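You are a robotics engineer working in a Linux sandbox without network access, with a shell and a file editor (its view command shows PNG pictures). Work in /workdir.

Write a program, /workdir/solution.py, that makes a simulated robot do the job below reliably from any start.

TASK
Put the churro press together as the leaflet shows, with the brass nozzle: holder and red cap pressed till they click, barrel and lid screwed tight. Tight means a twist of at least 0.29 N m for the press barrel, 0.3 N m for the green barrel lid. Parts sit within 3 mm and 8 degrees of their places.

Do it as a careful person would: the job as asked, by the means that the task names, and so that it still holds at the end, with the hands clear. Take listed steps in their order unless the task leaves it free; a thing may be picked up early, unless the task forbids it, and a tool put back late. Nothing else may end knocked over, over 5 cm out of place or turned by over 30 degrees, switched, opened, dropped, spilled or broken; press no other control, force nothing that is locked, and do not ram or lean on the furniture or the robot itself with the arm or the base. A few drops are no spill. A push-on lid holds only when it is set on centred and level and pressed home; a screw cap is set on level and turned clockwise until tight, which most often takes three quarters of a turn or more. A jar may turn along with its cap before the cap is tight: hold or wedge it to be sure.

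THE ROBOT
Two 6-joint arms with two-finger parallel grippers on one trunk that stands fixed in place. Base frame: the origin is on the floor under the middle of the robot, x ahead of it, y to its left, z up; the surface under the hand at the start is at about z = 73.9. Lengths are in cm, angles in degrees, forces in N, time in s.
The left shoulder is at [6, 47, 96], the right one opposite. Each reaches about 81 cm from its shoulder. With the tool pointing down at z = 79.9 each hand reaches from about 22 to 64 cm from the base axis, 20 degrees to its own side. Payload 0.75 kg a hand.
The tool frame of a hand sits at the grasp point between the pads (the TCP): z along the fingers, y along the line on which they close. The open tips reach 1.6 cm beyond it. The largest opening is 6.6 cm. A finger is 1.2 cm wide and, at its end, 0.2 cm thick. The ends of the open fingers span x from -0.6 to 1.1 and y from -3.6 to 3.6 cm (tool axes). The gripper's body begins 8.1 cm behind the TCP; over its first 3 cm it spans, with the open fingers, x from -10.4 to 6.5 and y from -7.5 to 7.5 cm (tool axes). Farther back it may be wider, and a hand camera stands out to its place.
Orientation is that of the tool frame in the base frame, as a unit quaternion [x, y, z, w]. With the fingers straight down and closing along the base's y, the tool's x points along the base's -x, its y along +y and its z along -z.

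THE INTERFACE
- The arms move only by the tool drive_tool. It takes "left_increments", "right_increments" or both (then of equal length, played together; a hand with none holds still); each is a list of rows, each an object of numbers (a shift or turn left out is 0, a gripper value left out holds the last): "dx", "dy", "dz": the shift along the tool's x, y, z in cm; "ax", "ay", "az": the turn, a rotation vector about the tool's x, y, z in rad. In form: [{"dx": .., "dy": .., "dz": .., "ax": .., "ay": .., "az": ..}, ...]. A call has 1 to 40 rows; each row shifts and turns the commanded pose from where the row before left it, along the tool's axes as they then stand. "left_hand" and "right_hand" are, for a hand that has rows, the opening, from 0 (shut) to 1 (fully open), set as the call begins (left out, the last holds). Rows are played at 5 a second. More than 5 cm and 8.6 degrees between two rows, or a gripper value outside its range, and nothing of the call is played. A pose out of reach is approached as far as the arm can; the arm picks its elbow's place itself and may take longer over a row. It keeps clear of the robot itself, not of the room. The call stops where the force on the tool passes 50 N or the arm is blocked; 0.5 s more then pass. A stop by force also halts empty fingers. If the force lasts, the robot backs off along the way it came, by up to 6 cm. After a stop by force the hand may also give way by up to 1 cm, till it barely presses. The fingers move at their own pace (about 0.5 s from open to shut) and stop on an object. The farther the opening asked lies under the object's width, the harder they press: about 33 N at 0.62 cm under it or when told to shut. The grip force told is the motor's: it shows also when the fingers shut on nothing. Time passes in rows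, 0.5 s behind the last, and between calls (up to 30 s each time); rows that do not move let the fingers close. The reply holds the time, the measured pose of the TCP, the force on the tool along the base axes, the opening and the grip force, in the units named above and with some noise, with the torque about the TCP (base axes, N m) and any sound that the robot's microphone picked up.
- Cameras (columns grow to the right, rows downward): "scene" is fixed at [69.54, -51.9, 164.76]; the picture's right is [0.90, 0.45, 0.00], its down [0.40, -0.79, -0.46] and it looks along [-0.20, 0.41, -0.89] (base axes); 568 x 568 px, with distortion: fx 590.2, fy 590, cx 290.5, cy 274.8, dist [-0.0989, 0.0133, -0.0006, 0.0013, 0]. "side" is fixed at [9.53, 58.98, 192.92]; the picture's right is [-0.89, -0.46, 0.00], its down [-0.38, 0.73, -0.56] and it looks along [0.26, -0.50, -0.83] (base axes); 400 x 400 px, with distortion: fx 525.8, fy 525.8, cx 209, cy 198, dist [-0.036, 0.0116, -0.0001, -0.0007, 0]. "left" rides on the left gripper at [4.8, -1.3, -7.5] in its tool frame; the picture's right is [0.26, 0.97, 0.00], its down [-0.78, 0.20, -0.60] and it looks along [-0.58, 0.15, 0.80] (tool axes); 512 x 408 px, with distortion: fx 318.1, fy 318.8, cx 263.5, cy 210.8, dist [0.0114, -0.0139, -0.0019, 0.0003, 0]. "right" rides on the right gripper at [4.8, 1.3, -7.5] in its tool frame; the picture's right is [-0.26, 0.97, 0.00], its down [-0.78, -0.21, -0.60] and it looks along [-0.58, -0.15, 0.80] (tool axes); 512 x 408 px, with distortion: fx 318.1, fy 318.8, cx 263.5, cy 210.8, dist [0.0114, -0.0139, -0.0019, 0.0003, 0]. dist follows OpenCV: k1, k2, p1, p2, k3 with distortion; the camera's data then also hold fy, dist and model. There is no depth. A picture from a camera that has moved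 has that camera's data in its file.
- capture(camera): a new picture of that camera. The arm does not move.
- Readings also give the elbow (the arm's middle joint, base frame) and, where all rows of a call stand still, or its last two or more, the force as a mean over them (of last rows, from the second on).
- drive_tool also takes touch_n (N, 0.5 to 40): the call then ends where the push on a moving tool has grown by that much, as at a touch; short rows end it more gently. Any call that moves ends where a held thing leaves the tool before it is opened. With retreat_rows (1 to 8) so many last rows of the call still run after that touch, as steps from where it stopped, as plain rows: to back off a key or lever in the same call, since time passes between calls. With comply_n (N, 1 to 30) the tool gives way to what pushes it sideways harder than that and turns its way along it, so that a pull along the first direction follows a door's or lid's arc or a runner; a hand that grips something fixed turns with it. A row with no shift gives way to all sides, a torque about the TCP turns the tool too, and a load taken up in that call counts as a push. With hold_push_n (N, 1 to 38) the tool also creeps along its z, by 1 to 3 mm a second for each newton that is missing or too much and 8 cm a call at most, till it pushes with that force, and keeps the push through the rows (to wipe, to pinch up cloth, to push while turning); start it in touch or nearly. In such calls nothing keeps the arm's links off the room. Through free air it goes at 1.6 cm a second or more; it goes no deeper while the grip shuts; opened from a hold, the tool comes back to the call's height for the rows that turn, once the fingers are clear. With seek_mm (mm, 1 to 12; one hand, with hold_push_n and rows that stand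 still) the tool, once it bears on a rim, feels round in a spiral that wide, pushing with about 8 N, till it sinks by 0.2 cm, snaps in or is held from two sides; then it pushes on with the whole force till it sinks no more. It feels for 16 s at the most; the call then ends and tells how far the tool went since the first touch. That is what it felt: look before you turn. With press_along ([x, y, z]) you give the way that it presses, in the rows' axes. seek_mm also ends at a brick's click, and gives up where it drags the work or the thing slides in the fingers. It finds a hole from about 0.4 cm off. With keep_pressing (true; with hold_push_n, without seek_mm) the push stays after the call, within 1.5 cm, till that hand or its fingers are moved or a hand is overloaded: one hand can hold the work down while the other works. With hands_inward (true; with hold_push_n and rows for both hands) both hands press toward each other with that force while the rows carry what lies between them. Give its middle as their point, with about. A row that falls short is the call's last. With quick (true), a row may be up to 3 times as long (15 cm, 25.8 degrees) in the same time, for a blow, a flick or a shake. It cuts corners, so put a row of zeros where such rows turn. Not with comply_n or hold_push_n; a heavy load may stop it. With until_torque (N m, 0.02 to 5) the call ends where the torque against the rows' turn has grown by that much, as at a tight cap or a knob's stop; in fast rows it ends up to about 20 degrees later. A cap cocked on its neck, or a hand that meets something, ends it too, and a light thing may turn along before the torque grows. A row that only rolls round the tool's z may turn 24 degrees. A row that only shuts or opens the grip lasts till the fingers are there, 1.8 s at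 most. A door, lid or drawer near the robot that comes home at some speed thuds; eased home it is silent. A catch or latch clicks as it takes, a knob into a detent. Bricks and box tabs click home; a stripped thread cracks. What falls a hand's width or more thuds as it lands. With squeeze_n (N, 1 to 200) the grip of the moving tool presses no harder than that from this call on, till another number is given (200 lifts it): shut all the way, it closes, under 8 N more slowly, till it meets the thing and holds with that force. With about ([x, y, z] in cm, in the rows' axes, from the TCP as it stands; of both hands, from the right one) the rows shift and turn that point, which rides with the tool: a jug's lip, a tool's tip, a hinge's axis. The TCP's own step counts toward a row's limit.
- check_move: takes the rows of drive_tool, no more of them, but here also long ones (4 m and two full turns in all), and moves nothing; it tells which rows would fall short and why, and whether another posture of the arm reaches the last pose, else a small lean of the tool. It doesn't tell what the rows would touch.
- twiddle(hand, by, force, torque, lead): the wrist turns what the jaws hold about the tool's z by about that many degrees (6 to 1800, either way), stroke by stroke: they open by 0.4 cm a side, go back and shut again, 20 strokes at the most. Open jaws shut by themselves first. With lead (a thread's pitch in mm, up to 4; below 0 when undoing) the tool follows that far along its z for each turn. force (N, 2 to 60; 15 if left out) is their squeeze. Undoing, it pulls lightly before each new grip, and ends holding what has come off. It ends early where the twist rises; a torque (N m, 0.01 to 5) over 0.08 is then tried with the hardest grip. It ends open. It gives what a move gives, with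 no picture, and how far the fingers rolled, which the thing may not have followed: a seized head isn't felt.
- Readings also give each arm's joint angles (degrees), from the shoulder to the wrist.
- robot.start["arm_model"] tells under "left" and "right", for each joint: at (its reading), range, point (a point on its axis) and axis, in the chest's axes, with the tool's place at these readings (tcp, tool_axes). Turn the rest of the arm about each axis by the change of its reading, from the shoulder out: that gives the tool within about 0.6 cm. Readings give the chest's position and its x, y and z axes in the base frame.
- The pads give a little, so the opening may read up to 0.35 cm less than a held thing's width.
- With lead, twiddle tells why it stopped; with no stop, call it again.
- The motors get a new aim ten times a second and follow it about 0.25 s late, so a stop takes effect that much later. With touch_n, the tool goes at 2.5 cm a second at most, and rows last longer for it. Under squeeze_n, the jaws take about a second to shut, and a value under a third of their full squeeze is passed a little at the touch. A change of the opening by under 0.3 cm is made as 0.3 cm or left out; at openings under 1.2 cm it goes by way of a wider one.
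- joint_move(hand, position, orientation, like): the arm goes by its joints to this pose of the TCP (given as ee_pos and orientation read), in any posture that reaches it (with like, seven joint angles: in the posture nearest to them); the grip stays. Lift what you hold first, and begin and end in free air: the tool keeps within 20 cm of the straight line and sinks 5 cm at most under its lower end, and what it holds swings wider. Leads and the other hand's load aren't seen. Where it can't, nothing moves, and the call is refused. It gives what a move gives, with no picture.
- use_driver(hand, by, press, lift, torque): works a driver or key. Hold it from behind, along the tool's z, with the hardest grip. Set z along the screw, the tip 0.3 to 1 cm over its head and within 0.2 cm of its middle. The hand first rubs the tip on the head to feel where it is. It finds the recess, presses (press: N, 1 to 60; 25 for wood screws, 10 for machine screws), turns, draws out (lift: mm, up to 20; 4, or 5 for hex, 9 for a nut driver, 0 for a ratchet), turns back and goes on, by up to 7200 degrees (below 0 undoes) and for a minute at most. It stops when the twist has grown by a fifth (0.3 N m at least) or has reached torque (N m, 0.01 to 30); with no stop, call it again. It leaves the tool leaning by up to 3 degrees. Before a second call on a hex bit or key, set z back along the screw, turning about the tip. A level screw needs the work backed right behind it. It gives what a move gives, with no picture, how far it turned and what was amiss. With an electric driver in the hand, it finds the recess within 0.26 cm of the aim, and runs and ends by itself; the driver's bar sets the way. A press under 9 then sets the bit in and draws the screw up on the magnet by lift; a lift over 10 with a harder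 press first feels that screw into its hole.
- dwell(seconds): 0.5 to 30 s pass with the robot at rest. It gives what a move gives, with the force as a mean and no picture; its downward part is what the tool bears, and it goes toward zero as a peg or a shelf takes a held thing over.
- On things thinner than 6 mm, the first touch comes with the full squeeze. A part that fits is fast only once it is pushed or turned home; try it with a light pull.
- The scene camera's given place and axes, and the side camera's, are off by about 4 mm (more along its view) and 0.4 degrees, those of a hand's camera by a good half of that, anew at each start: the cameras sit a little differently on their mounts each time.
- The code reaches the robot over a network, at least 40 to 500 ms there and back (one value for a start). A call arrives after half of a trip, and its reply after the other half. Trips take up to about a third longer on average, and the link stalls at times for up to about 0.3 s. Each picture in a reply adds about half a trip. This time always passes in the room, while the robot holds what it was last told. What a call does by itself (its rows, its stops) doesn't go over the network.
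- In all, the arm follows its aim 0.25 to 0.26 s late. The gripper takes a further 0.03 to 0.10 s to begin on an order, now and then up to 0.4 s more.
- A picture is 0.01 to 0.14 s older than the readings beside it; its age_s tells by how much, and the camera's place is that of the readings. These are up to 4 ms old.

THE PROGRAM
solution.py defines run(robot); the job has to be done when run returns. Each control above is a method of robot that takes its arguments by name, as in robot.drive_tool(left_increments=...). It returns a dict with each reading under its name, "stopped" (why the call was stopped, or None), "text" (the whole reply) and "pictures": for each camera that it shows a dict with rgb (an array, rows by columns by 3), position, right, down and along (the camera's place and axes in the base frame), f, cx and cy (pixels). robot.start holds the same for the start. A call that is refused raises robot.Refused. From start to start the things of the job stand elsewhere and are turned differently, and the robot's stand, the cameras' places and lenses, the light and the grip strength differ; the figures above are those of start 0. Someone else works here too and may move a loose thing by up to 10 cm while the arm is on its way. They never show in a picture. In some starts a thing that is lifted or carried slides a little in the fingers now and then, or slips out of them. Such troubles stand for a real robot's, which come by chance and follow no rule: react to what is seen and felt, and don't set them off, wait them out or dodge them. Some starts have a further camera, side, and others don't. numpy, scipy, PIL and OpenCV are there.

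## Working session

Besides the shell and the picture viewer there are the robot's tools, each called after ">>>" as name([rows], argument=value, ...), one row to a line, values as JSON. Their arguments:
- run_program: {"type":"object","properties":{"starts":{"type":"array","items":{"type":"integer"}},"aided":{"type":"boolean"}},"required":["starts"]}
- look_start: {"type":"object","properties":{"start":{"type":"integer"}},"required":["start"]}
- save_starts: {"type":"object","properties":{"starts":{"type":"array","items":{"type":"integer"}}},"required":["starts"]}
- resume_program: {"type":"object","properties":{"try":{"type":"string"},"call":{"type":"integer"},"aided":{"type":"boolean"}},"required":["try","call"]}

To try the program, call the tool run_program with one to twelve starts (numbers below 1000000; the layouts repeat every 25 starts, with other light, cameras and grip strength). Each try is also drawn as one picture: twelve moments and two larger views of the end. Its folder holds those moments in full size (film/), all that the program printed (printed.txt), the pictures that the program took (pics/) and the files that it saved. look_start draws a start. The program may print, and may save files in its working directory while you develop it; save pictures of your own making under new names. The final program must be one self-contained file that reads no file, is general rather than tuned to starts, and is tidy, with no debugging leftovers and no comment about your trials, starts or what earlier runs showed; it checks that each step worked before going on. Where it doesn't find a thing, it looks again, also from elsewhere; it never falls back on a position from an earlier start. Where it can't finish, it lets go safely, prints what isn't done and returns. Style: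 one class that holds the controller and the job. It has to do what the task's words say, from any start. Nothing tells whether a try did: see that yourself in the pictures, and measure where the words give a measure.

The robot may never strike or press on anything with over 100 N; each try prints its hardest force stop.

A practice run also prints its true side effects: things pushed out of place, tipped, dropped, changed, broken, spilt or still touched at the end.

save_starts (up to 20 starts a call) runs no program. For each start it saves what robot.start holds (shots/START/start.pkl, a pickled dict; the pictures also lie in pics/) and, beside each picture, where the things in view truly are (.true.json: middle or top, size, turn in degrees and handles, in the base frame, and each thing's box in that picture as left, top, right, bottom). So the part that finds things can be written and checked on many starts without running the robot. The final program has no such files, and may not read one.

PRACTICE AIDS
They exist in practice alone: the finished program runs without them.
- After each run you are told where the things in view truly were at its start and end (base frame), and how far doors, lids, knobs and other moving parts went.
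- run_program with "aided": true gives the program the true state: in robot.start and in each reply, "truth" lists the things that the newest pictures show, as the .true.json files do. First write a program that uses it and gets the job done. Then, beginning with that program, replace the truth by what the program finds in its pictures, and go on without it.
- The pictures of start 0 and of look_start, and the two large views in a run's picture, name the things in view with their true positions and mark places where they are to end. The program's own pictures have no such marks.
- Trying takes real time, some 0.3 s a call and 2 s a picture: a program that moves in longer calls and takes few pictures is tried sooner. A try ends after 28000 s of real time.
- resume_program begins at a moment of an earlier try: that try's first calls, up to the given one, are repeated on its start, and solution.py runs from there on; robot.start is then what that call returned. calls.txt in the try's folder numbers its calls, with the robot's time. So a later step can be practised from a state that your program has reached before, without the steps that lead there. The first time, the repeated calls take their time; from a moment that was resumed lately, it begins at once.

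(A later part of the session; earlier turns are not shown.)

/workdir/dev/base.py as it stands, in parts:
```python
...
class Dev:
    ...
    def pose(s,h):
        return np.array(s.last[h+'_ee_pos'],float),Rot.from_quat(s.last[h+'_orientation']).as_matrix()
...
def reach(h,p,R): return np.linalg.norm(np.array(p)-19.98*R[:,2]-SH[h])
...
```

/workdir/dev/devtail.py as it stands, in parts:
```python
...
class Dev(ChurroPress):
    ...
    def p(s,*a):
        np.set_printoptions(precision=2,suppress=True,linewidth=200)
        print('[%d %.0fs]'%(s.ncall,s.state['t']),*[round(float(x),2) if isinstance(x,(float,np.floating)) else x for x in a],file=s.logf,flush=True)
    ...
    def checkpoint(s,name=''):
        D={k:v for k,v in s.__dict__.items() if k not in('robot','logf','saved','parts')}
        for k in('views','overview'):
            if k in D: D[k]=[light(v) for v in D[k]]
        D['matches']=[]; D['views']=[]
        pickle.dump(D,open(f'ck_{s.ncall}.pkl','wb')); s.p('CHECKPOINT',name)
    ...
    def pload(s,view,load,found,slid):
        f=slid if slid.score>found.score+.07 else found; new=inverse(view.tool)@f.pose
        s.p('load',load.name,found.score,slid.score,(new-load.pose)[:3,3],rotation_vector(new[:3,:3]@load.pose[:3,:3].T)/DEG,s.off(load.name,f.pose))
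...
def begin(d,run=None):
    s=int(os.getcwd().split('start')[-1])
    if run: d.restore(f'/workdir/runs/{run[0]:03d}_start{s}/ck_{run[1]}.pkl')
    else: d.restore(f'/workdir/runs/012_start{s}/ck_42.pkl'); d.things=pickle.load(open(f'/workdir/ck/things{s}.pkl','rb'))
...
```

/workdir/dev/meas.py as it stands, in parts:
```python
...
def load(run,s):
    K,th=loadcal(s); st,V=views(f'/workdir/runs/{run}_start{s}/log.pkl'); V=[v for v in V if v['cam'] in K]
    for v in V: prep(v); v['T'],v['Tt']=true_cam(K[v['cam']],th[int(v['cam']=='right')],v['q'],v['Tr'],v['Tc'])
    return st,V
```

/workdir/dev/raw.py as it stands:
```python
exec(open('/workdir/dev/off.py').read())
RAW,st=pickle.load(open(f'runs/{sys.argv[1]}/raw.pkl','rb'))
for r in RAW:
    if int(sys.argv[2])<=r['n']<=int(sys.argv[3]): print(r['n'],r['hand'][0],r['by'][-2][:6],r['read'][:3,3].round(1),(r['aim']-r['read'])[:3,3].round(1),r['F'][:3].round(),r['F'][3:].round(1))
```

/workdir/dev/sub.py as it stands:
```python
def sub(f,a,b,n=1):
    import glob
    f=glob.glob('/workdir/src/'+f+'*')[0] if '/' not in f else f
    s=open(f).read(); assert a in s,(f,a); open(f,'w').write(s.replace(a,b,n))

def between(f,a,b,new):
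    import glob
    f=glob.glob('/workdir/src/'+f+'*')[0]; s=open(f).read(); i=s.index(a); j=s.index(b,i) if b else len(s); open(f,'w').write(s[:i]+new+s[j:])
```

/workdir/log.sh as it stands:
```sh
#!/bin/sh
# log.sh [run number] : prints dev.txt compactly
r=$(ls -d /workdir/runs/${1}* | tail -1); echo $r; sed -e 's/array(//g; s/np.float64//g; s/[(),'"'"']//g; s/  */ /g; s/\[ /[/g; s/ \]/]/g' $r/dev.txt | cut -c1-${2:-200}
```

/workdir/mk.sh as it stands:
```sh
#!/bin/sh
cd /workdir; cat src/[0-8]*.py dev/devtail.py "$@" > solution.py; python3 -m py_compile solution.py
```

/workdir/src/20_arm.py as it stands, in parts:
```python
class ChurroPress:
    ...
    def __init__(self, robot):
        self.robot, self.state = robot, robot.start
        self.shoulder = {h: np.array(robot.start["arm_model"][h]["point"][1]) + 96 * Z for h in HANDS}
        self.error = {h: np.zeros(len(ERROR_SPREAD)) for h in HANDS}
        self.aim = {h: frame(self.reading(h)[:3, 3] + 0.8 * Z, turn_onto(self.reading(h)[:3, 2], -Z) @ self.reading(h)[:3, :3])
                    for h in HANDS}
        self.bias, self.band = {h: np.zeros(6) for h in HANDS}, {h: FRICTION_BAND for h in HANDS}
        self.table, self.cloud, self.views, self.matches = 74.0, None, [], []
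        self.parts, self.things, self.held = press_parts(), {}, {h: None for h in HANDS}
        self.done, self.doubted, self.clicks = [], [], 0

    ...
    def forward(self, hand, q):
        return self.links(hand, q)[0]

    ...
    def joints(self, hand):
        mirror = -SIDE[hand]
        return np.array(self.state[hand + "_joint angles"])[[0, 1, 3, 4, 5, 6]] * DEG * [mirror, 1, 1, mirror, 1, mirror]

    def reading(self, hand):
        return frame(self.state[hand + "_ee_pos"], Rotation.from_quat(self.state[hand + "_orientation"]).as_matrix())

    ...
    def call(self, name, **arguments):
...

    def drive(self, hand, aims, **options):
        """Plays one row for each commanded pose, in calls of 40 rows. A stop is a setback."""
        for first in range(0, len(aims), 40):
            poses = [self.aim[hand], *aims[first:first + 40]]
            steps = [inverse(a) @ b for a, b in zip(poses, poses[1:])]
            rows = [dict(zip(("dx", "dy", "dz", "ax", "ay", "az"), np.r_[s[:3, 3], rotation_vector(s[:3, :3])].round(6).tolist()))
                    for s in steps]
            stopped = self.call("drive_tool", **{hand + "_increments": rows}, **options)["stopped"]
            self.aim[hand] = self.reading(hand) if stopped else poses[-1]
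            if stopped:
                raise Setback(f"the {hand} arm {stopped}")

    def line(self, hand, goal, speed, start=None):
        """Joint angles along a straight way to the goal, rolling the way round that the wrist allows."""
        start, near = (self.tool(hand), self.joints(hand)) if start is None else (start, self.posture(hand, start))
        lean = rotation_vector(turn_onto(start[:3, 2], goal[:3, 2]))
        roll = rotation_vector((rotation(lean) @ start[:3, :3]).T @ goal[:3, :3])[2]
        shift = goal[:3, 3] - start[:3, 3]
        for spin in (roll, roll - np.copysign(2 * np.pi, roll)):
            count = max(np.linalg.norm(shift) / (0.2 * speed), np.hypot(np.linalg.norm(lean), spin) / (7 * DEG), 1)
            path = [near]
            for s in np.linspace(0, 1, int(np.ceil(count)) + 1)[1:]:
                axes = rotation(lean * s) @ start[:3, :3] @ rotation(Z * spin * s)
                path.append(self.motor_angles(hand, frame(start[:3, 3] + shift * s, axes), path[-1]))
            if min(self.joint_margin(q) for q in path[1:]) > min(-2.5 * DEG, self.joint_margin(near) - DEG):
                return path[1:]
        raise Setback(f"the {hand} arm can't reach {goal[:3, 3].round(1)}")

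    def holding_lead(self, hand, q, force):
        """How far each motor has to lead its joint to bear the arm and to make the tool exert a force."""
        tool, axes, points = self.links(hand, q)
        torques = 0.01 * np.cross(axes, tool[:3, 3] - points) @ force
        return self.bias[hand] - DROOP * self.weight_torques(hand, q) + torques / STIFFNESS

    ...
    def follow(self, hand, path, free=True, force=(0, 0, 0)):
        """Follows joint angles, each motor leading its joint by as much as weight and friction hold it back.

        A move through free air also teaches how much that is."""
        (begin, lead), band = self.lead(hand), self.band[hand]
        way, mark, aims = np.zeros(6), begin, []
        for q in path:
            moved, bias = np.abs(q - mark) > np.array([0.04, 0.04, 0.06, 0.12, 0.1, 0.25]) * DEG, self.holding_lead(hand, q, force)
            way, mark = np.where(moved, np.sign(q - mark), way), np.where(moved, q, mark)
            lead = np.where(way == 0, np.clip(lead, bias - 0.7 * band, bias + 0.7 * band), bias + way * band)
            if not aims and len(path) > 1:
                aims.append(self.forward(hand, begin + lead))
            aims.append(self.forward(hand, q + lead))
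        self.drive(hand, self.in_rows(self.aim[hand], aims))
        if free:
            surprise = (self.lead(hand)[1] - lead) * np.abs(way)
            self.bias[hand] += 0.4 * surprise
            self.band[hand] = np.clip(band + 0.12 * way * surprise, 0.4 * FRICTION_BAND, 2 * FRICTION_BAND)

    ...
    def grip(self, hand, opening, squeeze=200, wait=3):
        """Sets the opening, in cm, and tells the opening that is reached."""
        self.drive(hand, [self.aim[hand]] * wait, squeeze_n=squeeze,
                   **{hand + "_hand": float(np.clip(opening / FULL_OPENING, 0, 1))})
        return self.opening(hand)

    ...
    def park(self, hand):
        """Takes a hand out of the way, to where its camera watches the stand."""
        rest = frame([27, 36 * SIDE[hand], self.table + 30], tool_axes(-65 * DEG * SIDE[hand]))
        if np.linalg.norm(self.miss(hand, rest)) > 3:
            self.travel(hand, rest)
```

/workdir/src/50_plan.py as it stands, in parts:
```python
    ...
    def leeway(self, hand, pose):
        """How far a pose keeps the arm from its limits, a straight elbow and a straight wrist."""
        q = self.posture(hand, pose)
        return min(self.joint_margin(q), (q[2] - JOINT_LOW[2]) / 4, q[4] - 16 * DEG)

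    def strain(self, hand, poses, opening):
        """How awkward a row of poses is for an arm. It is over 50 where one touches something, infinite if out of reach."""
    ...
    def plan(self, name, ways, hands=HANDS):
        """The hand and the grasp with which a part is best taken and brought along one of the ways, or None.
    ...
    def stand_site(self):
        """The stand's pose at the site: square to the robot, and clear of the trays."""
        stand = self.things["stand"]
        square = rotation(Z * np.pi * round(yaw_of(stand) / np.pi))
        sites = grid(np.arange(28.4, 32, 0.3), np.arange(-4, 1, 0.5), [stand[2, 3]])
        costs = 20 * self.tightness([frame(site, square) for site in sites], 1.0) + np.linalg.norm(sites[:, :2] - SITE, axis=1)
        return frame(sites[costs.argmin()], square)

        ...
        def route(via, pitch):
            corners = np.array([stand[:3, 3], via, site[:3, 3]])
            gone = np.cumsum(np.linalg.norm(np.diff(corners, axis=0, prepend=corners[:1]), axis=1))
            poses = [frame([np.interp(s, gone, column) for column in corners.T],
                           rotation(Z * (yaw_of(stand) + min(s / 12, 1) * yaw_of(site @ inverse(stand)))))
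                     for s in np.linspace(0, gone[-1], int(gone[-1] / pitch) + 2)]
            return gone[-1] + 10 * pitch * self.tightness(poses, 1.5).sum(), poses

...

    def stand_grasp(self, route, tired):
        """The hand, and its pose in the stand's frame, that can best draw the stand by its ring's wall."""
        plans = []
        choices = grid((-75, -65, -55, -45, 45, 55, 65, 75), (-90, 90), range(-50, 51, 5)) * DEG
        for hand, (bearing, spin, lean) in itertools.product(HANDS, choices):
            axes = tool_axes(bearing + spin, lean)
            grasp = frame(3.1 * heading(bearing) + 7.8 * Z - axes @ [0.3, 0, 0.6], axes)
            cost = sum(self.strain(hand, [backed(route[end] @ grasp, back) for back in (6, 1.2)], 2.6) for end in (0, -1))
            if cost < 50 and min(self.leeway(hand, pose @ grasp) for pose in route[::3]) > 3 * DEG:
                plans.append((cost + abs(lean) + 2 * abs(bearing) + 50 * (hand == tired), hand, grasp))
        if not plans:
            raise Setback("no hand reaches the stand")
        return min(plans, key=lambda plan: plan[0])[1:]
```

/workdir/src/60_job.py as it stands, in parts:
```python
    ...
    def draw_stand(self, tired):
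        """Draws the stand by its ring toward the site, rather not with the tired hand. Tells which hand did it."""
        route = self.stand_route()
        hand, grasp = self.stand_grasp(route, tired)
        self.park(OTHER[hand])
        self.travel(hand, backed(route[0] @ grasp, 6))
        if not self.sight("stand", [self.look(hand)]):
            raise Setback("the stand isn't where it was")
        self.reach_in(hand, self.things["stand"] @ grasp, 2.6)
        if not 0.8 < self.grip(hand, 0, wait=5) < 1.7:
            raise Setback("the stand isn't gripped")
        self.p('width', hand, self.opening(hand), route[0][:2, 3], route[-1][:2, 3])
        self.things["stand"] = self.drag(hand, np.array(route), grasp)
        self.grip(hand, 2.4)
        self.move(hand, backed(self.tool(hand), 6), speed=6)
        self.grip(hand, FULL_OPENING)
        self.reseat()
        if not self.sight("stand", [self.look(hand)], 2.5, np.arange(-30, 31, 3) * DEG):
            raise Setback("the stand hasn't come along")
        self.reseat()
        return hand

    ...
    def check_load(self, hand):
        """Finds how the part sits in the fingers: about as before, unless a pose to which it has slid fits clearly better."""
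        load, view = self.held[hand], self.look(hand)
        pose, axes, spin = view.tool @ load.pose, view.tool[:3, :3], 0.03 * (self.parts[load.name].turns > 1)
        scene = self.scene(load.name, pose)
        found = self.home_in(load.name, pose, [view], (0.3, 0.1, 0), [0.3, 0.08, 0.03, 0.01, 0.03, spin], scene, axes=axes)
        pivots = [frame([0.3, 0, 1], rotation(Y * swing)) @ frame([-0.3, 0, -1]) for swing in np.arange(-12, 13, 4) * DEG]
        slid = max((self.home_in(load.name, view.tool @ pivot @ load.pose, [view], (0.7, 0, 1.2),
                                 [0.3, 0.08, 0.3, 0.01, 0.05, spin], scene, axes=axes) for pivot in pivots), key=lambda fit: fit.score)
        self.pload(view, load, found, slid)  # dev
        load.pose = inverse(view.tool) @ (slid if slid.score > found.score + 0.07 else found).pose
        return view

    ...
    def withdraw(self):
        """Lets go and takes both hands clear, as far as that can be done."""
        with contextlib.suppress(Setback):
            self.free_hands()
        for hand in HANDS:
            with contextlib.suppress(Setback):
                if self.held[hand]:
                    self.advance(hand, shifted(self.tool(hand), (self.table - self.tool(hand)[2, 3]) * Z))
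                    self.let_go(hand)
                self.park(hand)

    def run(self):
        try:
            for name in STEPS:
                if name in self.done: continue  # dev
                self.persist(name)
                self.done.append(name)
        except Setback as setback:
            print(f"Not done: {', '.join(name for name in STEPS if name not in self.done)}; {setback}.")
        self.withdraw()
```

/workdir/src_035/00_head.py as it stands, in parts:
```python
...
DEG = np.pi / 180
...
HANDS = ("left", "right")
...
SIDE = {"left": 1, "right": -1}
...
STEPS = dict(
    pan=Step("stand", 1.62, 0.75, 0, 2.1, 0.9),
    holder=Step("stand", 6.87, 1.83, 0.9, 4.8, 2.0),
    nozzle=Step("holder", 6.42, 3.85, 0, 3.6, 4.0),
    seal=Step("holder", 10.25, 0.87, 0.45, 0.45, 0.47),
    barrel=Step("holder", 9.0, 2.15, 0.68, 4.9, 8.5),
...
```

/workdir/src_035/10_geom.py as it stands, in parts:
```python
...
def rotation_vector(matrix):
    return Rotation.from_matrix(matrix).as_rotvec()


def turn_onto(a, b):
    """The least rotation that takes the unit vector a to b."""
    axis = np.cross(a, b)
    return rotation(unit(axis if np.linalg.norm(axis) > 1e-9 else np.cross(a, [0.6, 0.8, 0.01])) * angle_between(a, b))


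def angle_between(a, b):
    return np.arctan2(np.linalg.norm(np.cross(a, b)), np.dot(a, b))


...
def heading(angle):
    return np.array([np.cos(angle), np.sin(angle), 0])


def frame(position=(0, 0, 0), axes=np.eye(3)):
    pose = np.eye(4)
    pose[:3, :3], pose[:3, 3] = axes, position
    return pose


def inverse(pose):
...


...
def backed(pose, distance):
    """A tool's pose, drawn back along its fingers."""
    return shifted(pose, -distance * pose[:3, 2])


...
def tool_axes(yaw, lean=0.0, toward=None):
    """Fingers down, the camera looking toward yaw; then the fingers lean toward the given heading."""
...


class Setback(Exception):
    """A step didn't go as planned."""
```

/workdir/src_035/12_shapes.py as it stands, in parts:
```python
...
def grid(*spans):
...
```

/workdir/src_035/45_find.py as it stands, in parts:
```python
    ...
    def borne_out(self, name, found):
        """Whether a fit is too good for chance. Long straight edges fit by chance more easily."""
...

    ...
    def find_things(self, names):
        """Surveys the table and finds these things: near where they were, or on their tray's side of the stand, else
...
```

```bash
cd /workdir && grep -c "out of reach" runs/0[234]*/dev.txt | grep -v ':0'; grep -h "meet the robot" runs/0[34]*/dev.txt | sed -e 's/>>.*can: //' | cut -c1-120 | head -20; ./log.sh 040_start67 190 | grep -v "^\[42 \|drag\| find " | head -90
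```

```text
runs/040_start55/dev.txt:16
runs/040_start67/dev.txt:46
[130 234s]    row 3 (row 3: the arm would meet the robot's body; short by 0.4 cm and 1.0 degrees)"]
[131 236s]    row 3 (row 3: the arm would meet the robot's body; short by 0.3 cm and 0.0 degrees)"]
[132 237s]    row 4 (row 4: the arm would meet the robot's body; short by 0.3 cm and 0.0 degrees)"]
[242 461s]    row 3 (row 3: the arm would meet the robot's body; short by 0.3 cm and 0.0 degrees)"]
[247 466s]    row 1 (row 1: the arm would meet the robot's body; short by 2.6 cm and 2.0 degrees)"]
[249 469s]    row 5 (row 5: the arm would meet the robot's body; short by 0.3 cm and 1.0 degrees)"]
[254 475s]    row 8 (row 8: the arm would meet the robot's body; short by 0.4 cm and 0.0 degrees)"]
[255 477s]    row 7 (row 7: the arm would meet the robot's body; short by 0.3 cm and 0.0 degrees)"]
[256 479s]    row 7 (row 7: the arm would meet the robot's body; short by 0.3 cm and 0.0 degrees)"]
[257 481s]    row 7 (row 7: the arm would meet the robot's body; short by 0.3 cm and 0.0 degrees)"]
[258 484s]    row 10 (row 10: the arm would meet the robot's body; short by 0.3 cm and 0.0 degrees)"]
[259 486s]    row 9 (row 9: the arm would meet the robot's body; short by 0.3 cm and 0.0 degrees)"]
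[260 488s]    row 9 (row 9: the arm would meet the robot's body; short by 0.3 cm and 0.0 degrees)"]
[276 508s]    row 4 (row 4: the arm would meet the robot's body; short by 0.3 cm and 0.0 degrees)"]
[278 510s]    row 4 (row 4: the arm would meet the robot's body; short by 0.4 cm and 0.0 degrees)"]
[291 525s]    row 3 (row 3: the arm would meet the robot's body; short by 0.5 cm and 1.0 degrees)"]
[316 552s]    row 4 (row 4: the arm would meet the robot's body; short by 0.6 cm and 3.0 degrees)"]
[320 558s]    row 4 (row 4: the arm would meet the robot's body; short by 0.4 cm and 3.0 degrees)"]
[321 559s]    row 4 (row 4: the arm would meet the robot's body; short by 0.6 cm and 3.0 degrees)"]
[322 561s]    row 3 (row 3: the arm would meet the robot's body; short by 0.6 cm and 3.0 degrees)"]
/workdir/runs/040_start67
[44 123s] sight stand 0.61 0.3 0.7 [-0.06 0.03 0.12] off [0.16 -0.48 0.26] tilt 0 0
[53 135s] width left 1.34 [47.92 5.49] [28.4 -1.]
[84 162s] sight stand 0.63 0.33 0.68 [-0.33 -0.13 0.04] off [0.12 -0.43 0.18] tilt 0 0
[91 178s] sight stand 0.62 0.55 0.82 [0.08 -0.07 -0.04] off [0.18 -0.53 0.14] tilt 0 0
[98 193s] sight stand 0.58 0.57 0.81 [-0.02 0.02 -0.07] off [0.16 -0.5 0.08] tilt 0 0
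[98 193s] CHECKPOINT pan
[100 198s] place pan 0.72 464
[100 198s] place left_tray 0.92 99
[100 198s] place seal 0.91 11
[100 198s] place steel_nozzle 0.69 53
[102 200s] place stand 0.7 599
[103 200s] sight pan 0.77 0.52 0.69 [-0.11 -0.08 0.35] off [0.34 -0.59 0.31] tilt 0 0
[103 200s] sight left_tray 0.89 0.22 0.39 [-0.03 0.02 0.] off [0.22 -0.5 0.11] tilt 1 0
[103 200s] TAKE pan left 0.0 3.9 0.97
[109 209s] width 2.12 33.4 [0.06 -0. 0.02]
[111 210s] load pan 0.55 0.59 [0.03 -0.06 0.01] [-0.11 -0.57 0.09] off [0.41 -0.68 0.26] tilt 0 0
[113 216s] place stand 0.69 600
[114 216s] load pan 0.52 0.55 [-0.02 0.06 0.02] [0.04 -0.26 -0.37] off [0.21 -0.49 0.22] tilt 0 1
[120 225s] load pan 0.32 0.41 [0.2 0.05 1.18] [-0.08 9.53 -0.42] off [0.17 -0.38 -0.75] tilt 10 1
[120 225s] lineup 0.61 183 [-0.06 0.03]
[130 234s] >> drive_tool {} ["left hand out of reach approached as far as the arm can: row 3 row 3: the arm would meet the robots body; short by 0.4 cm and 1.0 degrees"]
[131 236s] >> drive_tool {} ["left hand out of reach approached as far as the arm can: row 3 row 3: the arm would meet the robots body; short by 0.3 cm and 0.0 degrees"]
[132 237s] >> drive_tool {} ["left hand out of reach approached as far as the arm can: row 4 row 4: the arm would meet the robots body; short by 0.3 cm and 0.0 degrees"]
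[133 237s] lower 0.54 believed [-1.44 -0.22 2.18] [-0.14 0.44] [-0.9 2.3 2.9] true [-1.62 -0.27 3.05] -2.0 9
[135 238s] load pan 0.25 0.31 [-0.06 0.01 -0.01] [-0.16 -0.54 -0.19] off [0.27 -0.44 -0.67] tilt 0 8
[135 238s] lineup 0.42 261 [-0.05 -0.03]
[148 252s] lower 0.18 believed [-1.1 -0.28 1.86] [-0.49 0.79] [2.2 -6.6 3.5] true [-1.32 -0.28 2.65] -2.0 8
[160 274s] inspect pan 3 0.6 0.57 [0.6 -0.4 1.] [-1.76 4.93] true [-0.43 -0.43 2.25] -4.0 7
[160 274s] SETBACK the pan doesnt sit in its place
[160 274s] CHECKPOINT 
[207 402s] sight stand 0.63 0.58 0.77 [0.01 0.03 -0.05] off [0.19 -0.53 0.15] tilt 0 0
[214 418s] sight stand 0.58 0.53 0.78 [-0.02 0. -0.01] off [0.17 -0.51 0.13] tilt 0 0
[221 433s] inspect pan 3 0.45 0.49 [0.77 -0.01 -0.4] [1.64 -0.65] true [-0.43 -0.43 2.25] -4.0 7
[221 433s] CHECKPOINT pan
[223 440s] place pan 0.51 353
[223 440s] place stand 0.59 946
[223 440s] place right_tray 0.79 138
[225 442s] place stand 0.66 449
[226 442s] sight pan 0.55 0.34 0.64 [0.05 -0.32 -0.24] off [0.47 -0.35 -0.72] tilt 0 7
[226 442s] TAKE pan right 0.0 3.9 4.25
[232 452s] width 2.21 33.3 [0.08 -0. -0.05]
[234 453s] load pan 0.36 0.37 [-0.17 -0.15 -0.04] [0.52 -0.87 0.22] off [0.64 -0.51 -0.72] tilt 1 7
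[235 453s] place stand 0.71 409
[236 453s] load pan 0.37 0.4 [-0.01 -0.05 -0.01] [0.23 -0.04 0.36] off [0.65 -0.54 -0.71] tilt 1 7
[238 456s] load pan 0.23 0.3 [-0.19 -0.04 1.93] [-0.04 11.06 0.11] off [1.07 -0.56 -2.37] tilt 11 6
[238 456s] lineup 0.5 127 [0.02 -0.05]
[242 461s] >> drive_tool {} ["right hand out of reach approached as far as the arm can: row 3 row 3: the arm would meet the robots body; short by 0.3 cm and 0.0 degrees"]
[247 466s] >> drive_tool {} ["right hand out of reach approached as far as the arm can: row 1 row 1: the arm would meet the robots body; short by 2.6 cm and 2.0 degrees"]
[249 469s] >> drive_tool {} ["right hand out of reach approached as far as the arm can: row 5 row 5: the arm would meet the robots body; short by 0.3 cm and 1.0 degrees"]
[250 469s] lower 1.2 believed [-1.19 -0.37 2.82] [0.03 0.45] [3.3 0.2 -7.6] true [-2.31 -0.03 4.35] 1.0 6
[252 470s] load pan 0.28 0.42 [0.7 -0.04 0.7] [-0.15 10.4 0.26] off [0.93 -0.68 -0.67] tilt 11 9
[252 470s] lineup 0.37 371 [0.08 -0.03]
[254 475s] >> drive_tool {} ["right hand out of reach approached as far as the arm can: row 8 row 8: the arm would meet the robots body; short by 0.4 cm and 0.0 degrees"]
[255 477s] >> drive_tool {} ["right hand out of reach approached as far as the arm can: row 7 row 7: the arm would meet the robots body; short by 0.3 cm and 0.0 degrees"]
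[256 479s] >> drive_tool {} ["right hand out of reach approached as far as the arm can: row 7 row 7: the arm would meet the robots body; short by 0.3 cm and 0.0 degrees"]
[257 481s] >> drive_tool {} ["right hand out of reach approached as far as the arm can: row 7 row 7: the arm would meet the robots body; short by 0.3 cm and 0.0 degrees"]
[258 484s] >> drive_tool {} ["right hand out of reach approached as far as the arm can: row 10 row 10: the arm would meet the robots body; short by 0.3 cm and 0.0 degrees"]
[259 486s] >> drive_tool {} ["right hand out of reach approached as far as the arm can: row 9 row 9: the arm would meet the robots body; short by 0.3 cm and 0.0 degrees"]
[260 488s] >> drive_tool {} ["right hand out of reach approached as far as the arm can: row 9 row 9: the arm would meet the robots body; short by 0.3 cm and 0.0 degrees"]
[262 490s] lower 4.71 believed [-1.33 0.23 6.18] [1.11 -0.55] [-1.4 -13.7 -5.1] true [-2.18 0.46 6.05] -1.0 9
[264 491s] load pan 0.33 0.38 [-0.06 -0.08 -0.01] [0.05 0.31 -0.21] off [1.54 -0.8 1.31] tilt 2 27
[264 491s] lineup 0.19 437 [0.13 -0.]
[276 508s] >> drive_tool {} ["right hand out of reach approached as far as the arm can: row 4 row 4: the arm would meet the robots body; short by 0.3 cm and 0.0 degrees"]
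[278 510s] >> drive_tool {} ["right hand out of reach approached as far as the arm can: row 4 row 4: the arm would meet the robots body; short by 0.4 cm and 0.0 degrees"]
[282 515s] lower 4.21 believed [-1.19 -0.7 5.83] [-0.04 1.16] [1.4 12.4 3.3] true [-2.42 -0.33 4.25] 2.0 24
[284 516s] load pan 0.17 0.36 [1.06 0.02 1.64] [-0.03 8. 0.52] off [1.24 -0.88 0.05] tilt 8 24
[284 516s] lineup 0.34 507 [-0.02 0.]
[291 525s] >> drive_tool {} ["right hand out of reach approached as far as the arm can: row 3 row 3: the arm would meet the robots body; short by 0.5 cm and 1.0 degrees"]
[297 531s] lower 4.8 believed [-1.32 0.51 6.46] [-0.27 -0.4] [0.3 1. 12.6] true [-2.47 0.78 6.05] 1.0 21
[299 532s] load pan 0.23 0.36 [0.42 0.05 -1.3] [0.11 -3.28 0.33] off [0.19 -0.6 1.45] tilt 3 21
[299 532s] lineup 0.29 491 [-0.04 -0.01]
[313 549s] lower 3.03 believed [-1.73 -0.11 4.58] [0.61 -1.24] [-0.2 1.5 8.1] true [-1.7 0.04 3.85] 0.0 19
[315 550s] load pan 0.18 0.5 [0.24 -0.05 0.71] [0.07 11.33 0.16] off [0.57 -0.68 0.52] tilt 12 19
[315 550s] lineup 0.41 480 [-0.07 0.]
[316 552s] >> drive_tool {} ["right hand out of reach approached as far as the arm can: row 4 row 4: the arm would meet the robots body; short by 0.6 cm and 3.0 degrees"]
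[320 558s] >> drive_tool {} ["right hand out of reach approached as far as the arm can: row 4 row 4: the arm would meet the robots body; short by 0.4 cm and 3.0 degrees"]
[321 559s] >> drive_tool {} ["right hand out of reach approached as far as the arm can: row 4 row 4: the arm would meet the robots body; short by 0.6 cm and 3.0 degrees"]
[322 561s] >> drive_tool {} ["right hand out of reach approached as far as the arm can: row 3 row 3: the arm would meet the robots body; short by 0.6 cm and 3.0 degrees"]
[323 562s] >> drive_tool {} ["right hand out of reach approached as far as the arm can: row 4 row 4: the arm would meet the robots body; short by 1.2 cm and 4.0 degrees"]
[324 563s] >> drive_tool {} ["right hand out of reach approached as far as the arm can: row 4 row 4: the arm would meet the robots body; short by 2.0 cm and 7.0 degrees"]
[325 565s] >> drive_tool {} ["right hand out of reach approached as far as the arm can: row 6 row 6: the arm would meet the robots body; short by 0.7 cm and 2.0 degrees"]
[326 565s] lower 3.33 believed [-2.5 -2.64 2.99] [16.65 4.17] [4. 10.5 -4.5] true [-2.09 -1.06 4.05] 1.0 12
[328 567s] load pan 0.38 0.4 [0.12 0.09 0.01] [-0.06 0.31 -0.05] off [0.1 -0.94 -0.71] tilt 16 9
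[328 567s] lineup 0.13 471 [0.01 -0.01]
[329 569s] >> drive_tool {} ["right hand out of reach approached as far as the arm can: row 5 row 5: the arm would meet the robots body; short by 1.4 cm and 4.0 degrees"]
[330 571s] >> drive_tool {} ["right hand out of reach approached as far as the arm can: row 4 row 4: the arm would meet the robots body; short by 0.8 cm and 2.0 degrees"]
[331 572s] >> drive_tool {} ["right hand out of reach approached as far as the arm can: row 1 row 1: the arm would meet the robots body; short by 2.3 cm and 8.0 degrees"]
[332 573s] >> drive_tool {} ["right hand out of reach approached as far as the arm can: row 3 row 3: the arm would meet the robots body; short by 0.3 cm and 1.0 degrees"]
[333 574s] >> drive_tool {} ["right hand out of reach approached as far as the arm can: row 3 row 3: the arm would meet the robots body; short by 0.7 cm and 1.0 degrees"]
```

```bash
cd /workdir && cat > dev/x_body.py <<'E'
def experiment(d):
    for h in HANDS:
        q=d.joints(h); aim=d.forward(h,q+d.holding_lead(h,q,0*Z))
        d.call('joint_move',hand=h,position=aim[:3,3].tolist(),orientation=Rotation.from_matrix(aim[:3,:3]).as_quat().tolist(),like=list(d.state[h+'_joint angles'])); d.aim[h]=aim
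    for h in HANDS: d.park(h)
    def ok(h,P):
        ps=[d.aim[h],frame([32,P[1,3],95],P[:3,:3]),frame([32,P[1,3],P[2,3]],P[:3,:3]),P]
        rows=[dict(zip(("dx","dy","dz","ax","ay","az"),np.r_[s[:3,3],rotation_vector(s[:3,:3])].tolist())) for s in [inverse(a)@b for a,b in zip(ps,ps[1:])]]
        t=d.robot.check_move(**{h+'_increments':rows})['text']; return t
    for h in HANDS:
        for y,z,yaw,lean in [(-2.5,76,0,0),(-2.5,78,0,0),(-2.5,80,0,0),(-2.5,82,0,0),(-2.5,84,0,0),(-2.5,86,0,0),(-2.5,78,0,10),(-2.5,78,0,-10),(-2.5,78,180,0),(8,78,0,0),(-12,78,0,0),(-24,78,0,0),(24,78,0,0),(-2.5,78,90,0)]:
            if y*SIDE[h]<-10: continue
            d.p(h,y,z,yaw,lean,ok(h,frame([10,y,z],tool_axes(yaw*DEG,lean*DEG)))[:170])
E
./mk.sh dev/x_body.py
cat > dev/panaim.py <<'E'
import pickle,glob,numpy as np
np.set_printoptions(precision=1,suppress=True)
for f in sorted(glob.glob('/workdir/runs/0[34]*/raw.pkl')):
    R,_=pickle.load(open(f,'rb')); R=[r for r in R if r['load']=='pan' and 'slide_in' in r['by'] and 'lower' not in r['by']]
    if R:
        r=min(R[:8],key=lambda r:r['aim'][0,3]); print(f.split('/')[3],r['hand'],r['aim'][:3,3],r['aim'][:2,2]*57.3,r['read'][:3,3])
E
python3 dev/panaim.py
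```

```text
032_start4 left [21.5 -1.  77.7] [-1.5  0.6] [22.1 -0.9 78.2]
032_start5 left [21.1  7.5 80.8] [-1.4  0.5] [21.4  7.5 80.1]
033_start13 left [21.1 -2.6 81.6] [ 0.8 -0.6] [21.  -2.  79.8]
033_start2 left [22.2 -3.9 79.6] [ 0.8 -2.5] [22.4 -3.2 78.9]
033_start3 left [37.6  7.  80.3] [ 1.4 -1.2] [37.8  7.4 80.2]
033_start4 left [20.7  6.4 79.8] [-0.3 -0.1] [20.9  6.4 78.6]
033_start7 left [22.2  9.  81.2] [-1.3 -1.8] [22.3  9.5 80. ]
033_start8 left [37.5 -3.3 81.3] [-3.1 -2.9] [37.4 -2.5 80.1]
035_start0 left [29.2 -4.2 81.2] [ 2.1 -1.7] [29.2 -3.6 79.9]
035_start13 left [20.5 -1.8 79.9] [-0.7  0.8] [20.6 -1.6 78.9]
035_start6 left [38.1 -1.6 81.5] [13.5  1.3] [37.9 -0.9 80.6]
035_start8 left [36.9 -3.5 81.2] [ 7.9 -3. ] [36.8 -2.5 78.7]
035_start9 left [21.2  5.2 87.9] [-1.2 -3.7] [21.6  5.5 79.8]
039_start9 right [22.8 -2.8 78.5] [-0.8  3. ] [22.9 -2.7 78.1]
040_start55 left [21.5  7.2 88.1] [-0.7  0.1] [21.5  7.6 80.2]
040_start60 left [21.1 -2.5 79. ] [ 3.8 -0.1] [21.9 -2.1 79. ]
040_start61 left [20.6  5.7 88.7] [-3.3 -2.7] [20.9  5.8 80.4]
040_start62 left [22.8 -2.8 81.5] [-3.6 -2.8] [22.8 -2.1 80.5]
040_start64 left [20.7  6.  87.5] [ 2.3 -0.9] [20.7  6.3 79.7]
040_start65 left [37.7 -3.3 79.6] [3.4 0.2] [37.6 -3.  79.1]
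040_start67 left [20.6  8.9 88.3] [1.9 1.5] [20.8  9.1 80.2]
040_start70 left [22.3  6.9 88.6] [ 2.2 -0.1] [22.7  7.1 80.3]
040_start72 left [20.4  7.7 89.2] [-0.4 -1.7] [20.5  8.  80.8]
```

>>> run_program(starts=[67], aided=true)

```text
start 67: the program ran to its end; ended at 11 s after 29 calls; force stops 0; side effects: none; picture: runs/042_start67/film.png
truly, at the start (base frame, cm): green press stand middle [48.7, 6.1, 79.0], turned -84.0 degrees; drip pan middle [49.6, 37.4, 76.7], turned -91.0 degrees; brass star nozzle middle [54.0, 18.8, 77.6], turned -155.0 degrees; red seal ring middle [41.0, 32.4, 75.7], turned -91.0 degrees; plunger middle [56.0, -18.1, 82.1], turned -79.0 degrees; wooden palm disc middle [56.4, -26.3, 76.1], turned -31.0 degrees; nozzle holder middle [45.1, -9.8, 77.0], turned 89.0 degrees; press barrel middle [56.3, -11.2, 77.9], turned -140.0 degrees; green barrel lid middle [45.6, -20.0, 76.3], turned -79.0 degrees; red end cap middle [39.7, -26.4, 75.5], turned 89.0 degrees; plain steel nozzle middle [44.7, 24.2, 77.8], turned -91.0 degrees; nozzle tray middle [47.8, 30.6, 77.0], turned -91.0 degrees; plunger tray middle [51.1, -19.4, 75.3], turned -79.0 degrees
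truly, at the end (base frame, cm): green press stand middle [48.7, 6.1, 79.0], turned -84.0 degrees; drip pan middle [49.6, 37.4, 76.7], turned -91.0 degrees; brass star nozzle middle [54.0, 18.8, 77.6], turned -155.0 degrees; red seal ring middle [41.0, 32.4, 75.7], turned -91.0 degrees; plunger middle [56.0, -18.1, 82.1], turned -79.0 degrees; wooden palm disc middle [56.4, -26.3, 76.1], turned -31.0 degrees; nozzle holder middle [45.1, -9.8, 77.0], turned 89.0 degrees; press barrel middle [56.3, -11.2, 77.9], turned -140.0 degrees; green barrel lid middle [45.6, -20.0, 76.3], turned -79.0 degrees; red end cap middle [39.7, -26.4, 75.5], turned 89.0 degrees; plain steel nozzle middle [44.7, 24.2, 77.8], turned -91.0 degrees; nozzle tray middle [47.8, 30.6, 77.0], turned -91.0 degrees; plunger tray middle [51.1, -19.4, 75.3], turned -79.0 degrees; red napkin middle [60.5, -47.4, 77.2], its own corners [[51.9, -41.3, 74.7], [53.0, -51.7, 74.7], [60.7, -57.0, 72.5], [71.2, -39.4, 74.8]], 29% lying open
```

```bash
cd /workdir && cut -c1-200 runs/042_start67/dev.txt | sed 's/hand out of reach, approached as far as the arm can//' | grep '^\['
```

```text
[4 9s] left -2.5 76 0 0 left hand would fall short: row 3 (row 3: the arm would meet the robot's body; short by 13.6 cm and 0.0 degrees; no clear posture reaches the last pose from here)
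[4 9s] left -2.5 78 0 0 left hand would fall short: row 3 (row 3: the arm would meet the robot's body; short by 10.5 cm and 0.0 degrees; no clear posture reaches the last pose from here)
[4 9s] left -2.5 80 0 0 left hand would fall short: row 3 (row 3: the arm would meet the robot's body; short by 9.7 cm and 0.0 degrees; no clear posture reaches the last pose from here)
[4 9s] left -2.5 82 0 0 left hand would fall short: row 3 (row 3: the arm would meet the robot's body; short by 9.3 cm and 0.0 degrees; no clear posture reaches the last pose from here)
[4 9s] left -2.5 84 0 0 left hand would fall short: row 3 (row 3: the arm would meet the robot's body; short by 8.8 cm and 0.0 degrees; no clear posture reaches the last pose from here)
[4 9s] left -2.5 86 0 0 every row is in reach
[4 9s] left -2.5 78 0 10 left hand would fall short: row 3 (row 3: the arm would meet the robot's body; short by 11.3 cm and 0.0 degrees; no clear posture reaches the last pose from here)
[4 9s] left -2.5 78 0 -10 left hand would fall short: row 3 (row 3: the arm would meet the robot's body; short by 9.6 cm and 0.0 degrees; no clear posture reaches the last pose from here)
[4 9s] left -2.5 78 180 0 left hand would fall short: row 3 (row 3: the arm would meet the robot's body; short by 10.6 cm and 0.0 degrees; no clear posture reaches the last pose from here)
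[4 9s] left 8 78 0 0 left hand would fall short: row 3 (row 3: the arm would meet the robot's body; short by 10.7 cm and 0.0 degrees; no clear posture reaches the last pose from here)
[4 9s] left 24 78 0 0 left hand would fall short: row 3 (row 3: the arm would meet the robot's body; short by 10.7 cm and 0.0 degrees; no clear posture reaches the last pose from here)
[4 9s] left -2.5 78 90 0 left hand would fall short: row 3 (row 3: the arm would meet the robot's body; short by 13.8 cm and 0.0 degrees; no clear posture reaches the last pose from here)
[4 9s] right -2.5 76 0 0 right hand would fall short: row 3 (row 3: the arm would meet the robot's body; short by 13.8 cm and 0.0 degrees; no clear posture reaches the last pose from here)
[4 9s] right -2.5 78 0 0 right hand would fall short: row 3 (row 3: the arm would meet the robot's body; short by 10.7 cm and 0.0 degrees; no clear posture reaches the last pose from here)
[4 9s] right -2.5 80 0 0 right hand would fall short: row 3 (row 3: the arm would meet the robot's body; short by 9.8 cm and 0.0 degrees; no clear posture reaches the last pose from here)
[4 9s] right -2.5 82 0 0 right hand would fall short: row 3 (row 3: the arm would meet the robot's body; short by 9.4 cm and 0.0 degrees; no clear posture reaches the last pose from here)
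[4 9s] right -2.5 84 0 0 right hand would fall short: row 3 (row 3: the arm would meet the robot's body; short by 8.8 cm and 0.0 degrees; no clear posture reaches the last pose from here)
[4 9s] right -2.5 86 0 0 every row is in reach
[4 9s] right -2.5 78 0 10 right hand would fall short: row 3 (row 3: the arm would meet the robot's body; short by 11.5 cm and 0.0 degrees; no clear posture reaches the last pose from here)
[4 9s] right -2.5 78 0 -10 right hand would fall short: row 3 (row 3: the arm would meet the robot's body; short by 9.7 cm and 0.0 degrees; no clear posture reaches the last pose from here)
[4 9s] right -2.5 78 180 0 right hand would fall short: row 3 (row 3: the arm would meet the robot's body; short by 10.6 cm and 0.0 degrees; no clear posture reaches the last pose from here)
[4 9s] right 8 78 0 0 right hand would fall short: row 1, 2, 3 (row 1: the arm is stretched; short by 3.8 cm and 5.0 degrees; no clear posture reaches the last pose from here)
[4 9s] right -12 78 0 0 right hand would fall short: row 3 (row 3: the arm would meet the robot's body; short by 10.7 cm and 0.0 degrees; no clear posture reaches the last pose from here)
[4 9s] right -24 78 0 0 right hand would fall short: row 3 (row 3: the arm would meet the robot's body; short by 10.7 cm and 0.0 degrees; no clear posture reaches the last pose from here)
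[4 9s] right -2.5 78 90 0 right hand would fall short: row 3 (row 3: the arm would meet the robot's body; short by 13.9 cm and 0.0 degrees; no clear posture reaches the last pose from here)
```

```bash
cd /workdir && cp -r src src_040 && cat runs/03[35]*/dev.txt runs/040*/dev.txt | awk '$3=="load"{s[$4]=s[$4]" "$5} END{for(k in s) print k, s[k]}' | python3 -c "
import sys,numpy as np
for l in sys.stdin:
    k,*v=l.split(); v=np.array(v,float); print(k,len(v),np.percentile(v,[0,10,25,50,90]).round(2))"
python3 - <<'E'
exec(open('/workdir/dev/sub.py').read())
sub('20','''        self.aim = {h: frame(self.reading(h)[:3, 3] + 0.8 * Z, turn_onto(self.reading(h)[:3, 2], -Z) @ self.reading(h)[:3, :3])
                    for h in HANDS}
''','''        self.aim = {h: self.reading(h) for h in HANDS}
''')
between('20','    def drive(self','    def line(self','''    def aim_anew(self, hand):
        """Aims the motors at where the arm is, so that the commanded pose, from which rows count, is known."""
        q, self.aim[hand] = self.joints(hand), self.reading(hand)
        aim = self.forward(hand, q + self.holding_lead(hand, q, 0 * Z))
        self.call("joint_move", hand=hand, position=aim[:3, 3].tolist(), like=list(self.state[hand + "_joint angles"]),
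                  orientation=Rotation.from_matrix(aim[:3, :3]).as_quat().tolist())
        self.aim[hand] = aim

    def drive(self, hand, aims, **options):
        """Plays one row for each commanded pose, in calls of 40 rows. A stop, or a row that falls short, is a setback."""
        for first in range(0, len(aims), 40):
            poses = [self.aim[hand], *aims[first:first + 40]]
            steps = [inverse(a) @ b for a, b in zip(poses, poses[1:])]
            rows = [dict(zip(("dx", "dy", "dz", "ax", "ay", "az"), np.r_[s[:3, 3], rotation_vector(s[:3, :3])].round(6).tolist()))
                    for s in steps]
            reply = self.call("drive_tool", **{hand + "_increments": rows}, **options)
            if reply["stopped"] or "out of reach" in reply["text"]:
                self.aim_anew(hand)
                raise Setback(f"the {hand} arm {reply['stopped'] or 'fell short'}")
            self.aim[hand] = poses[-1]

''')
sub('20','''            self.bias[hand] += 0.4 * surprise
''','''            self.bias[hand] = np.clip(self.bias[hand] + 0.4 * surprise, -1.5 * DEG, 1.5 * DEG)
''')
sub('60','''        load.pose = inverse(view.tool) @ (slid if slid.score > found.score + 0.07 else found).pose
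''','''        if slid.score > found.score * min(1.08 + 2 * angle_between(slid.pose[:3, 2], found.pose[:3, 2]), 1.38):
            found = slid
        if self.borne_out(load.name, found):
            load.pose = inverse(view.tool) @ found.pose
''')
sub('60','''        try:
            for name in STEPS:
''','''        try:
            for hand in HANDS:
                self.aim_anew(hand)
            for name in STEPS:
''')
E
sed -i 's/f=slid if slid.score>found.score+.07 else found/f=slid if slid.score>found.score*min(1.08+2*angle_between(slid.pose[:3,2],found.pose[:3,2]),1.38) else found/' dev/devtail.py; cat dev/x_drag.py; tail -3 runs/040_start6[0-5]/moves.txt | cut -c1-170
```

```text
pan 110 [0.17 0.33 0.43 0.52 0.63]
barrel 43 [0.33 0.47 0.53 0.63 0.69]
cap 34 [0.4  0.45 0.5  0.52 0.58]
lid 44 [0.13 0.39 0.47 0.49 0.52]
plunger 45 [0.15 0.46 0.56 0.59 0.66]
holder 48 [0.55 0.57 0.6  0.62 0.65]
disc 38 [0.33 0.4  0.5  0.53 0.59]
seal 54 [0.62 0.68 0.71 0.76 0.8 ]
nozzle 67 [0.13 0.43 0.5  0.55 0.72]
def experiment(d):
    s=int(os.getcwd().split('start')[-1])
    begin(d,(35,{16:179,6:177}[s])); aims_at(d,35,42)
    d.look('left'); d.look('right'); d.call('capture',camera='scene')
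    c,yaw,_=d.T('stand'); yaw+=np.pi/2
    d.things['stand']=frame(c+{16:[.18,.34,-.06],6:[.71,-1.1,.15]}[s]-4.35*Z-heading(yaw),rotation(Z*yaw))
    d.place_stand()tail: option used in invalid context -- 3
```

```bash
cd /workdir && python3 - <<'E'
exec(open('/workdir/dev/sub.py').read())
between('50','    def stand_grasp(',None,'''    def stand_grasp(self, route, tired):
        """The hand that can best draw the stand, its pose in the stand's frame, and the width that it grips.

        The stand tips least when it is drawn low by its column, but the wall of its ring is easier to reach."""
        holds, plans = [(0, np.array([6.75, 0, 4.6]), yaw, 3.3) for yaw in (0, np.pi)], []
        holds += [(4 + 2 * abs(bearing), 3.1 * heading(bearing) + 7.8 * Z, bearing + spin, 1.3)
                  for bearing, spin in grid((-75, -65, -55, -45, 45, 55, 65, 75), (-90, 90)) * DEG]
        for hand, (cost, point, yaw, width), lean in itertools.product(HANDS, holds, np.arange(-50, 51, 5) * DEG):
            axes = tool_axes(yaw, lean)
            grasp = frame(point - axes @ [0.3, 0, 0.6], axes)
            cost += sum(self.strain(hand, [backed(route[end] @ grasp, back) for back in (6, 1.2)], width + 1.3) for end in (0, -1))
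            if cost < 50 and min(self.leeway(hand, pose @ grasp) for pose in route[::3]) > 3 * DEG:
                plans.append((cost + abs(lean) + 50 * (hand == tired), hand, grasp, width))
        if not plans:
            raise Setback("no hand reaches the stand")
        return min(plans, key=lambda plan: plan[0])[1:]
''')
sub('60','hand, grasp = self.stand_grasp','hand, grasp, width = self.stand_grasp')
sub('60','''@ grasp, 2.6)
        if not 0.8 < self.grip(hand, 0, wait=5) < 1.7:''','''@ grasp, width + 1.3)
        if abs(self.grip(hand, 0, wait=5) - width) > 0.45:''')
sub('60','self.grip(hand, 2.4)','self.grip(hand, width + 1.1)')
sub('60',"route[0][:2, 3], route[-1][:2, 3])","route[0][:2, 3], route[-1][:2, 3], grasp[:3, 2])")
E
cat > dev/x_a.py <<'E'
def experiment(d):
    for h in HANDS: d.aim_anew(h)
    d.find_things([t for t,p in d.parts.items() if p.colour]); d.checkpoint('found')
    h=None
    for k in range(3):
        if np.linalg.norm((d.things["stand"] - d.stand_site())[:2, 3])<1.5: break
        h=d.draw_stand(h); d.checkpoint('drawn')
E
./mk.sh dev/x_a.py
```

```text
(no output)
```

>>> run_program(starts=[68], aided=true)

```text
start 68: the program ran to its end; ended at 134 s after 52 calls; force stops 0; side effects: cp stand is still touched; picture: runs/043_start68/film.png
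truly, at the start (base frame, cm): green press stand middle [45.2, -0.8, 79.0], turned 97.0 degrees; drip pan middle [52.9, 30.1, 76.7], turned -86.0 degrees; brass star nozzle middle [43.8, 14.9, 77.6], turned -170.0 degrees; red seal ring middle [44.8, 24.4, 75.7], turned -86.0 degrees; plunger middle [63.6, -24.4, 82.1], turned 133.0 degrees; wooden palm disc middle [57.5, -37.3, 76.1], turned 119.0 degrees; nozzle holder middle [50.7, -19.0, 77.0], turned 8.0 degrees; press barrel middle [60.4, -16.4, 81.0], turned -85.0 degrees; green barrel lid middle [50.2, -26.2, 76.3], turned -85.0 degrees; red end cap middle [44.2, -36.0, 75.5], turned -111.0 degrees; plain steel nozzle middle [49.2, 16.5, 77.8], turned -86.0 degrees; nozzle tray middle [51.7, 23.2, 77.0], turned -86.0 degrees; plunger tray middle [55.7, -26.3, 75.3], turned -85.0 degrees
truly, at the end (base frame, cm): green press stand middle [45.2, -0.8, 79.0], turned 97.0 degrees; drip pan middle [52.9, 30.1, 76.7], turned -86.0 degrees; brass star nozzle middle [43.8, 14.9, 77.6], turned -170.0 degrees; red seal ring middle [44.8, 24.4, 75.7], turned -86.0 degrees; plunger middle [63.6, -24.4, 82.1], turned 133.0 degrees; wooden palm disc middle [57.5, -37.3, 76.1], turned 119.0 degrees; nozzle holder middle [50.7, -19.0, 77.0], turned 8.0 degrees; press barrel middle [60.4, -16.4, 81.0], turned -85.0 degrees; green barrel lid middle [50.2, -26.2, 76.3], turned -85.0 degrees; red end cap middle [44.2, -36.0, 75.5], turned -111.0 degrees; plain steel nozzle middle [49.2, 16.5, 77.8], turned -86.0 degrees; nozzle tray middle [51.7, 23.2, 77.0], turned -86.0 degrees; plunger tray middle [55.7, -26.3, 75.3], turned -85.0 degrees; churro press leaflet middle [80.8, 8.2, 87.9], turned -87.0 degrees; small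 teal t-shirt middle [59.2, 49.5, 78.5], its own corners (two of the hem, then the upper outer ends) [[52.6, 48.8, 75.2], [57.2, 49.5, 75.2], [63.2, 40.9, 75.9], [54.0, 54.1, 75.2]], the middle of its top edge [68.4, 48.0, 75.2], 18% lying open; white washing tub middle [59.1, 48.7, 77.2], turned -85.0 degrees
Traceback (most recent call last):
  File "solution.py", line 1611, in run
    try: experiment(d)
         ~~~~~~~~~~^^^
  File "solution.py", line 1623, in experiment
    h=d.draw_stand(h); d.checkpoint('drawn')
  File "solution.py", line 1161, in draw_stand
    raise Setback("the stand isn't gripped")
<run_path>.Setback: the stand isn't gripped
```

```bash
cd /workdir && ./log.sh 043 170 | grep -v " find "
```

```text
/workdir/runs/043_start68
[42 89s] CHECKPOINT found
[44 123s] sight stand 0.61 0.4 0.62 [-0.03 0.03 0.04] off [0.36 0.02 0.03] tilt 0 0
[52 134s] Traceback most recent call last:
 File "solution.py" line 1611 in run
 try: experimentd
 ~~~~~~~~~~^^^
 File "solution.py" line 1623 in experiment
 h=d.draw_standh; d.checkpointdrawn
 File "solution.py" line 1161 in draw_stand
 raise Setback"the stand isnt gripped"
<run_path>.Setback: the stand isnt gripped
```

```bash
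cd /workdir && tail -2 runs/043_start68/calls.txt | cut -c1-300; python3 dev/raw.py 043_start68 44 53; python3 - <<'E'
exec(open('/workdir/dev/sub.py').read())
sub('60','- width) > 0.45:','- width) > 1.45:')
E
cat > dev/x_b.py <<'E'
def experiment(d):
    begin(d,(43,42))
    h=None
    for k in range(3):
        if np.linalg.norm((d.things["stand"] - d.stand_site())[:2, 3])<1.5: break
        h=d.draw_stand(h); d.checkpoint('drawn')
E
./mk.sh dev/x_b.py
```

```text
51 132.2 s drive_tool
52 134.0 s drive_tool
45 r reach_ [38.8 -2.  86. ] [0.1 0.7 1. ] [-3. -7.  1.] [-0.   0.1  0.1]
46 r move [39.2 -2.  82.3] [-0.3  0.7  4.7] [-3. -3.  3.] [-0.1  0.1  0. ]
47 r move [39.2 -1.8 82.5] [0.5 0.  0.6] [ -8. -10.   1.] [ 0. -0. -0.]
48 r move [39.5 -1.8 81.4] [0.4 0.4 2.2] [ -7. -10.   2.] [-0.   0.1 -0.1]
49 r move [39.7 -1.8 80.3] [0.5 0.3 2.1] [-2. -0.  2.] [-0.1  0.1 -0.1]
50 r move [39.7 -1.8 80. ] [0.5 0.2 1. ] [-4. -5.  3.] [-0.1  0.1 -0.1]
51 r move [39.8 -1.8 80. ] [0.5 0.2 0.8] [ 3.  6. -5.] [ 0.  -0.1 -0.1]
52 r draw_s [39.8 -1.8 80. ] [0.8 0.6 2.2] [ 2.  4. -0.] [-0.3 -0.2  0.1]
```

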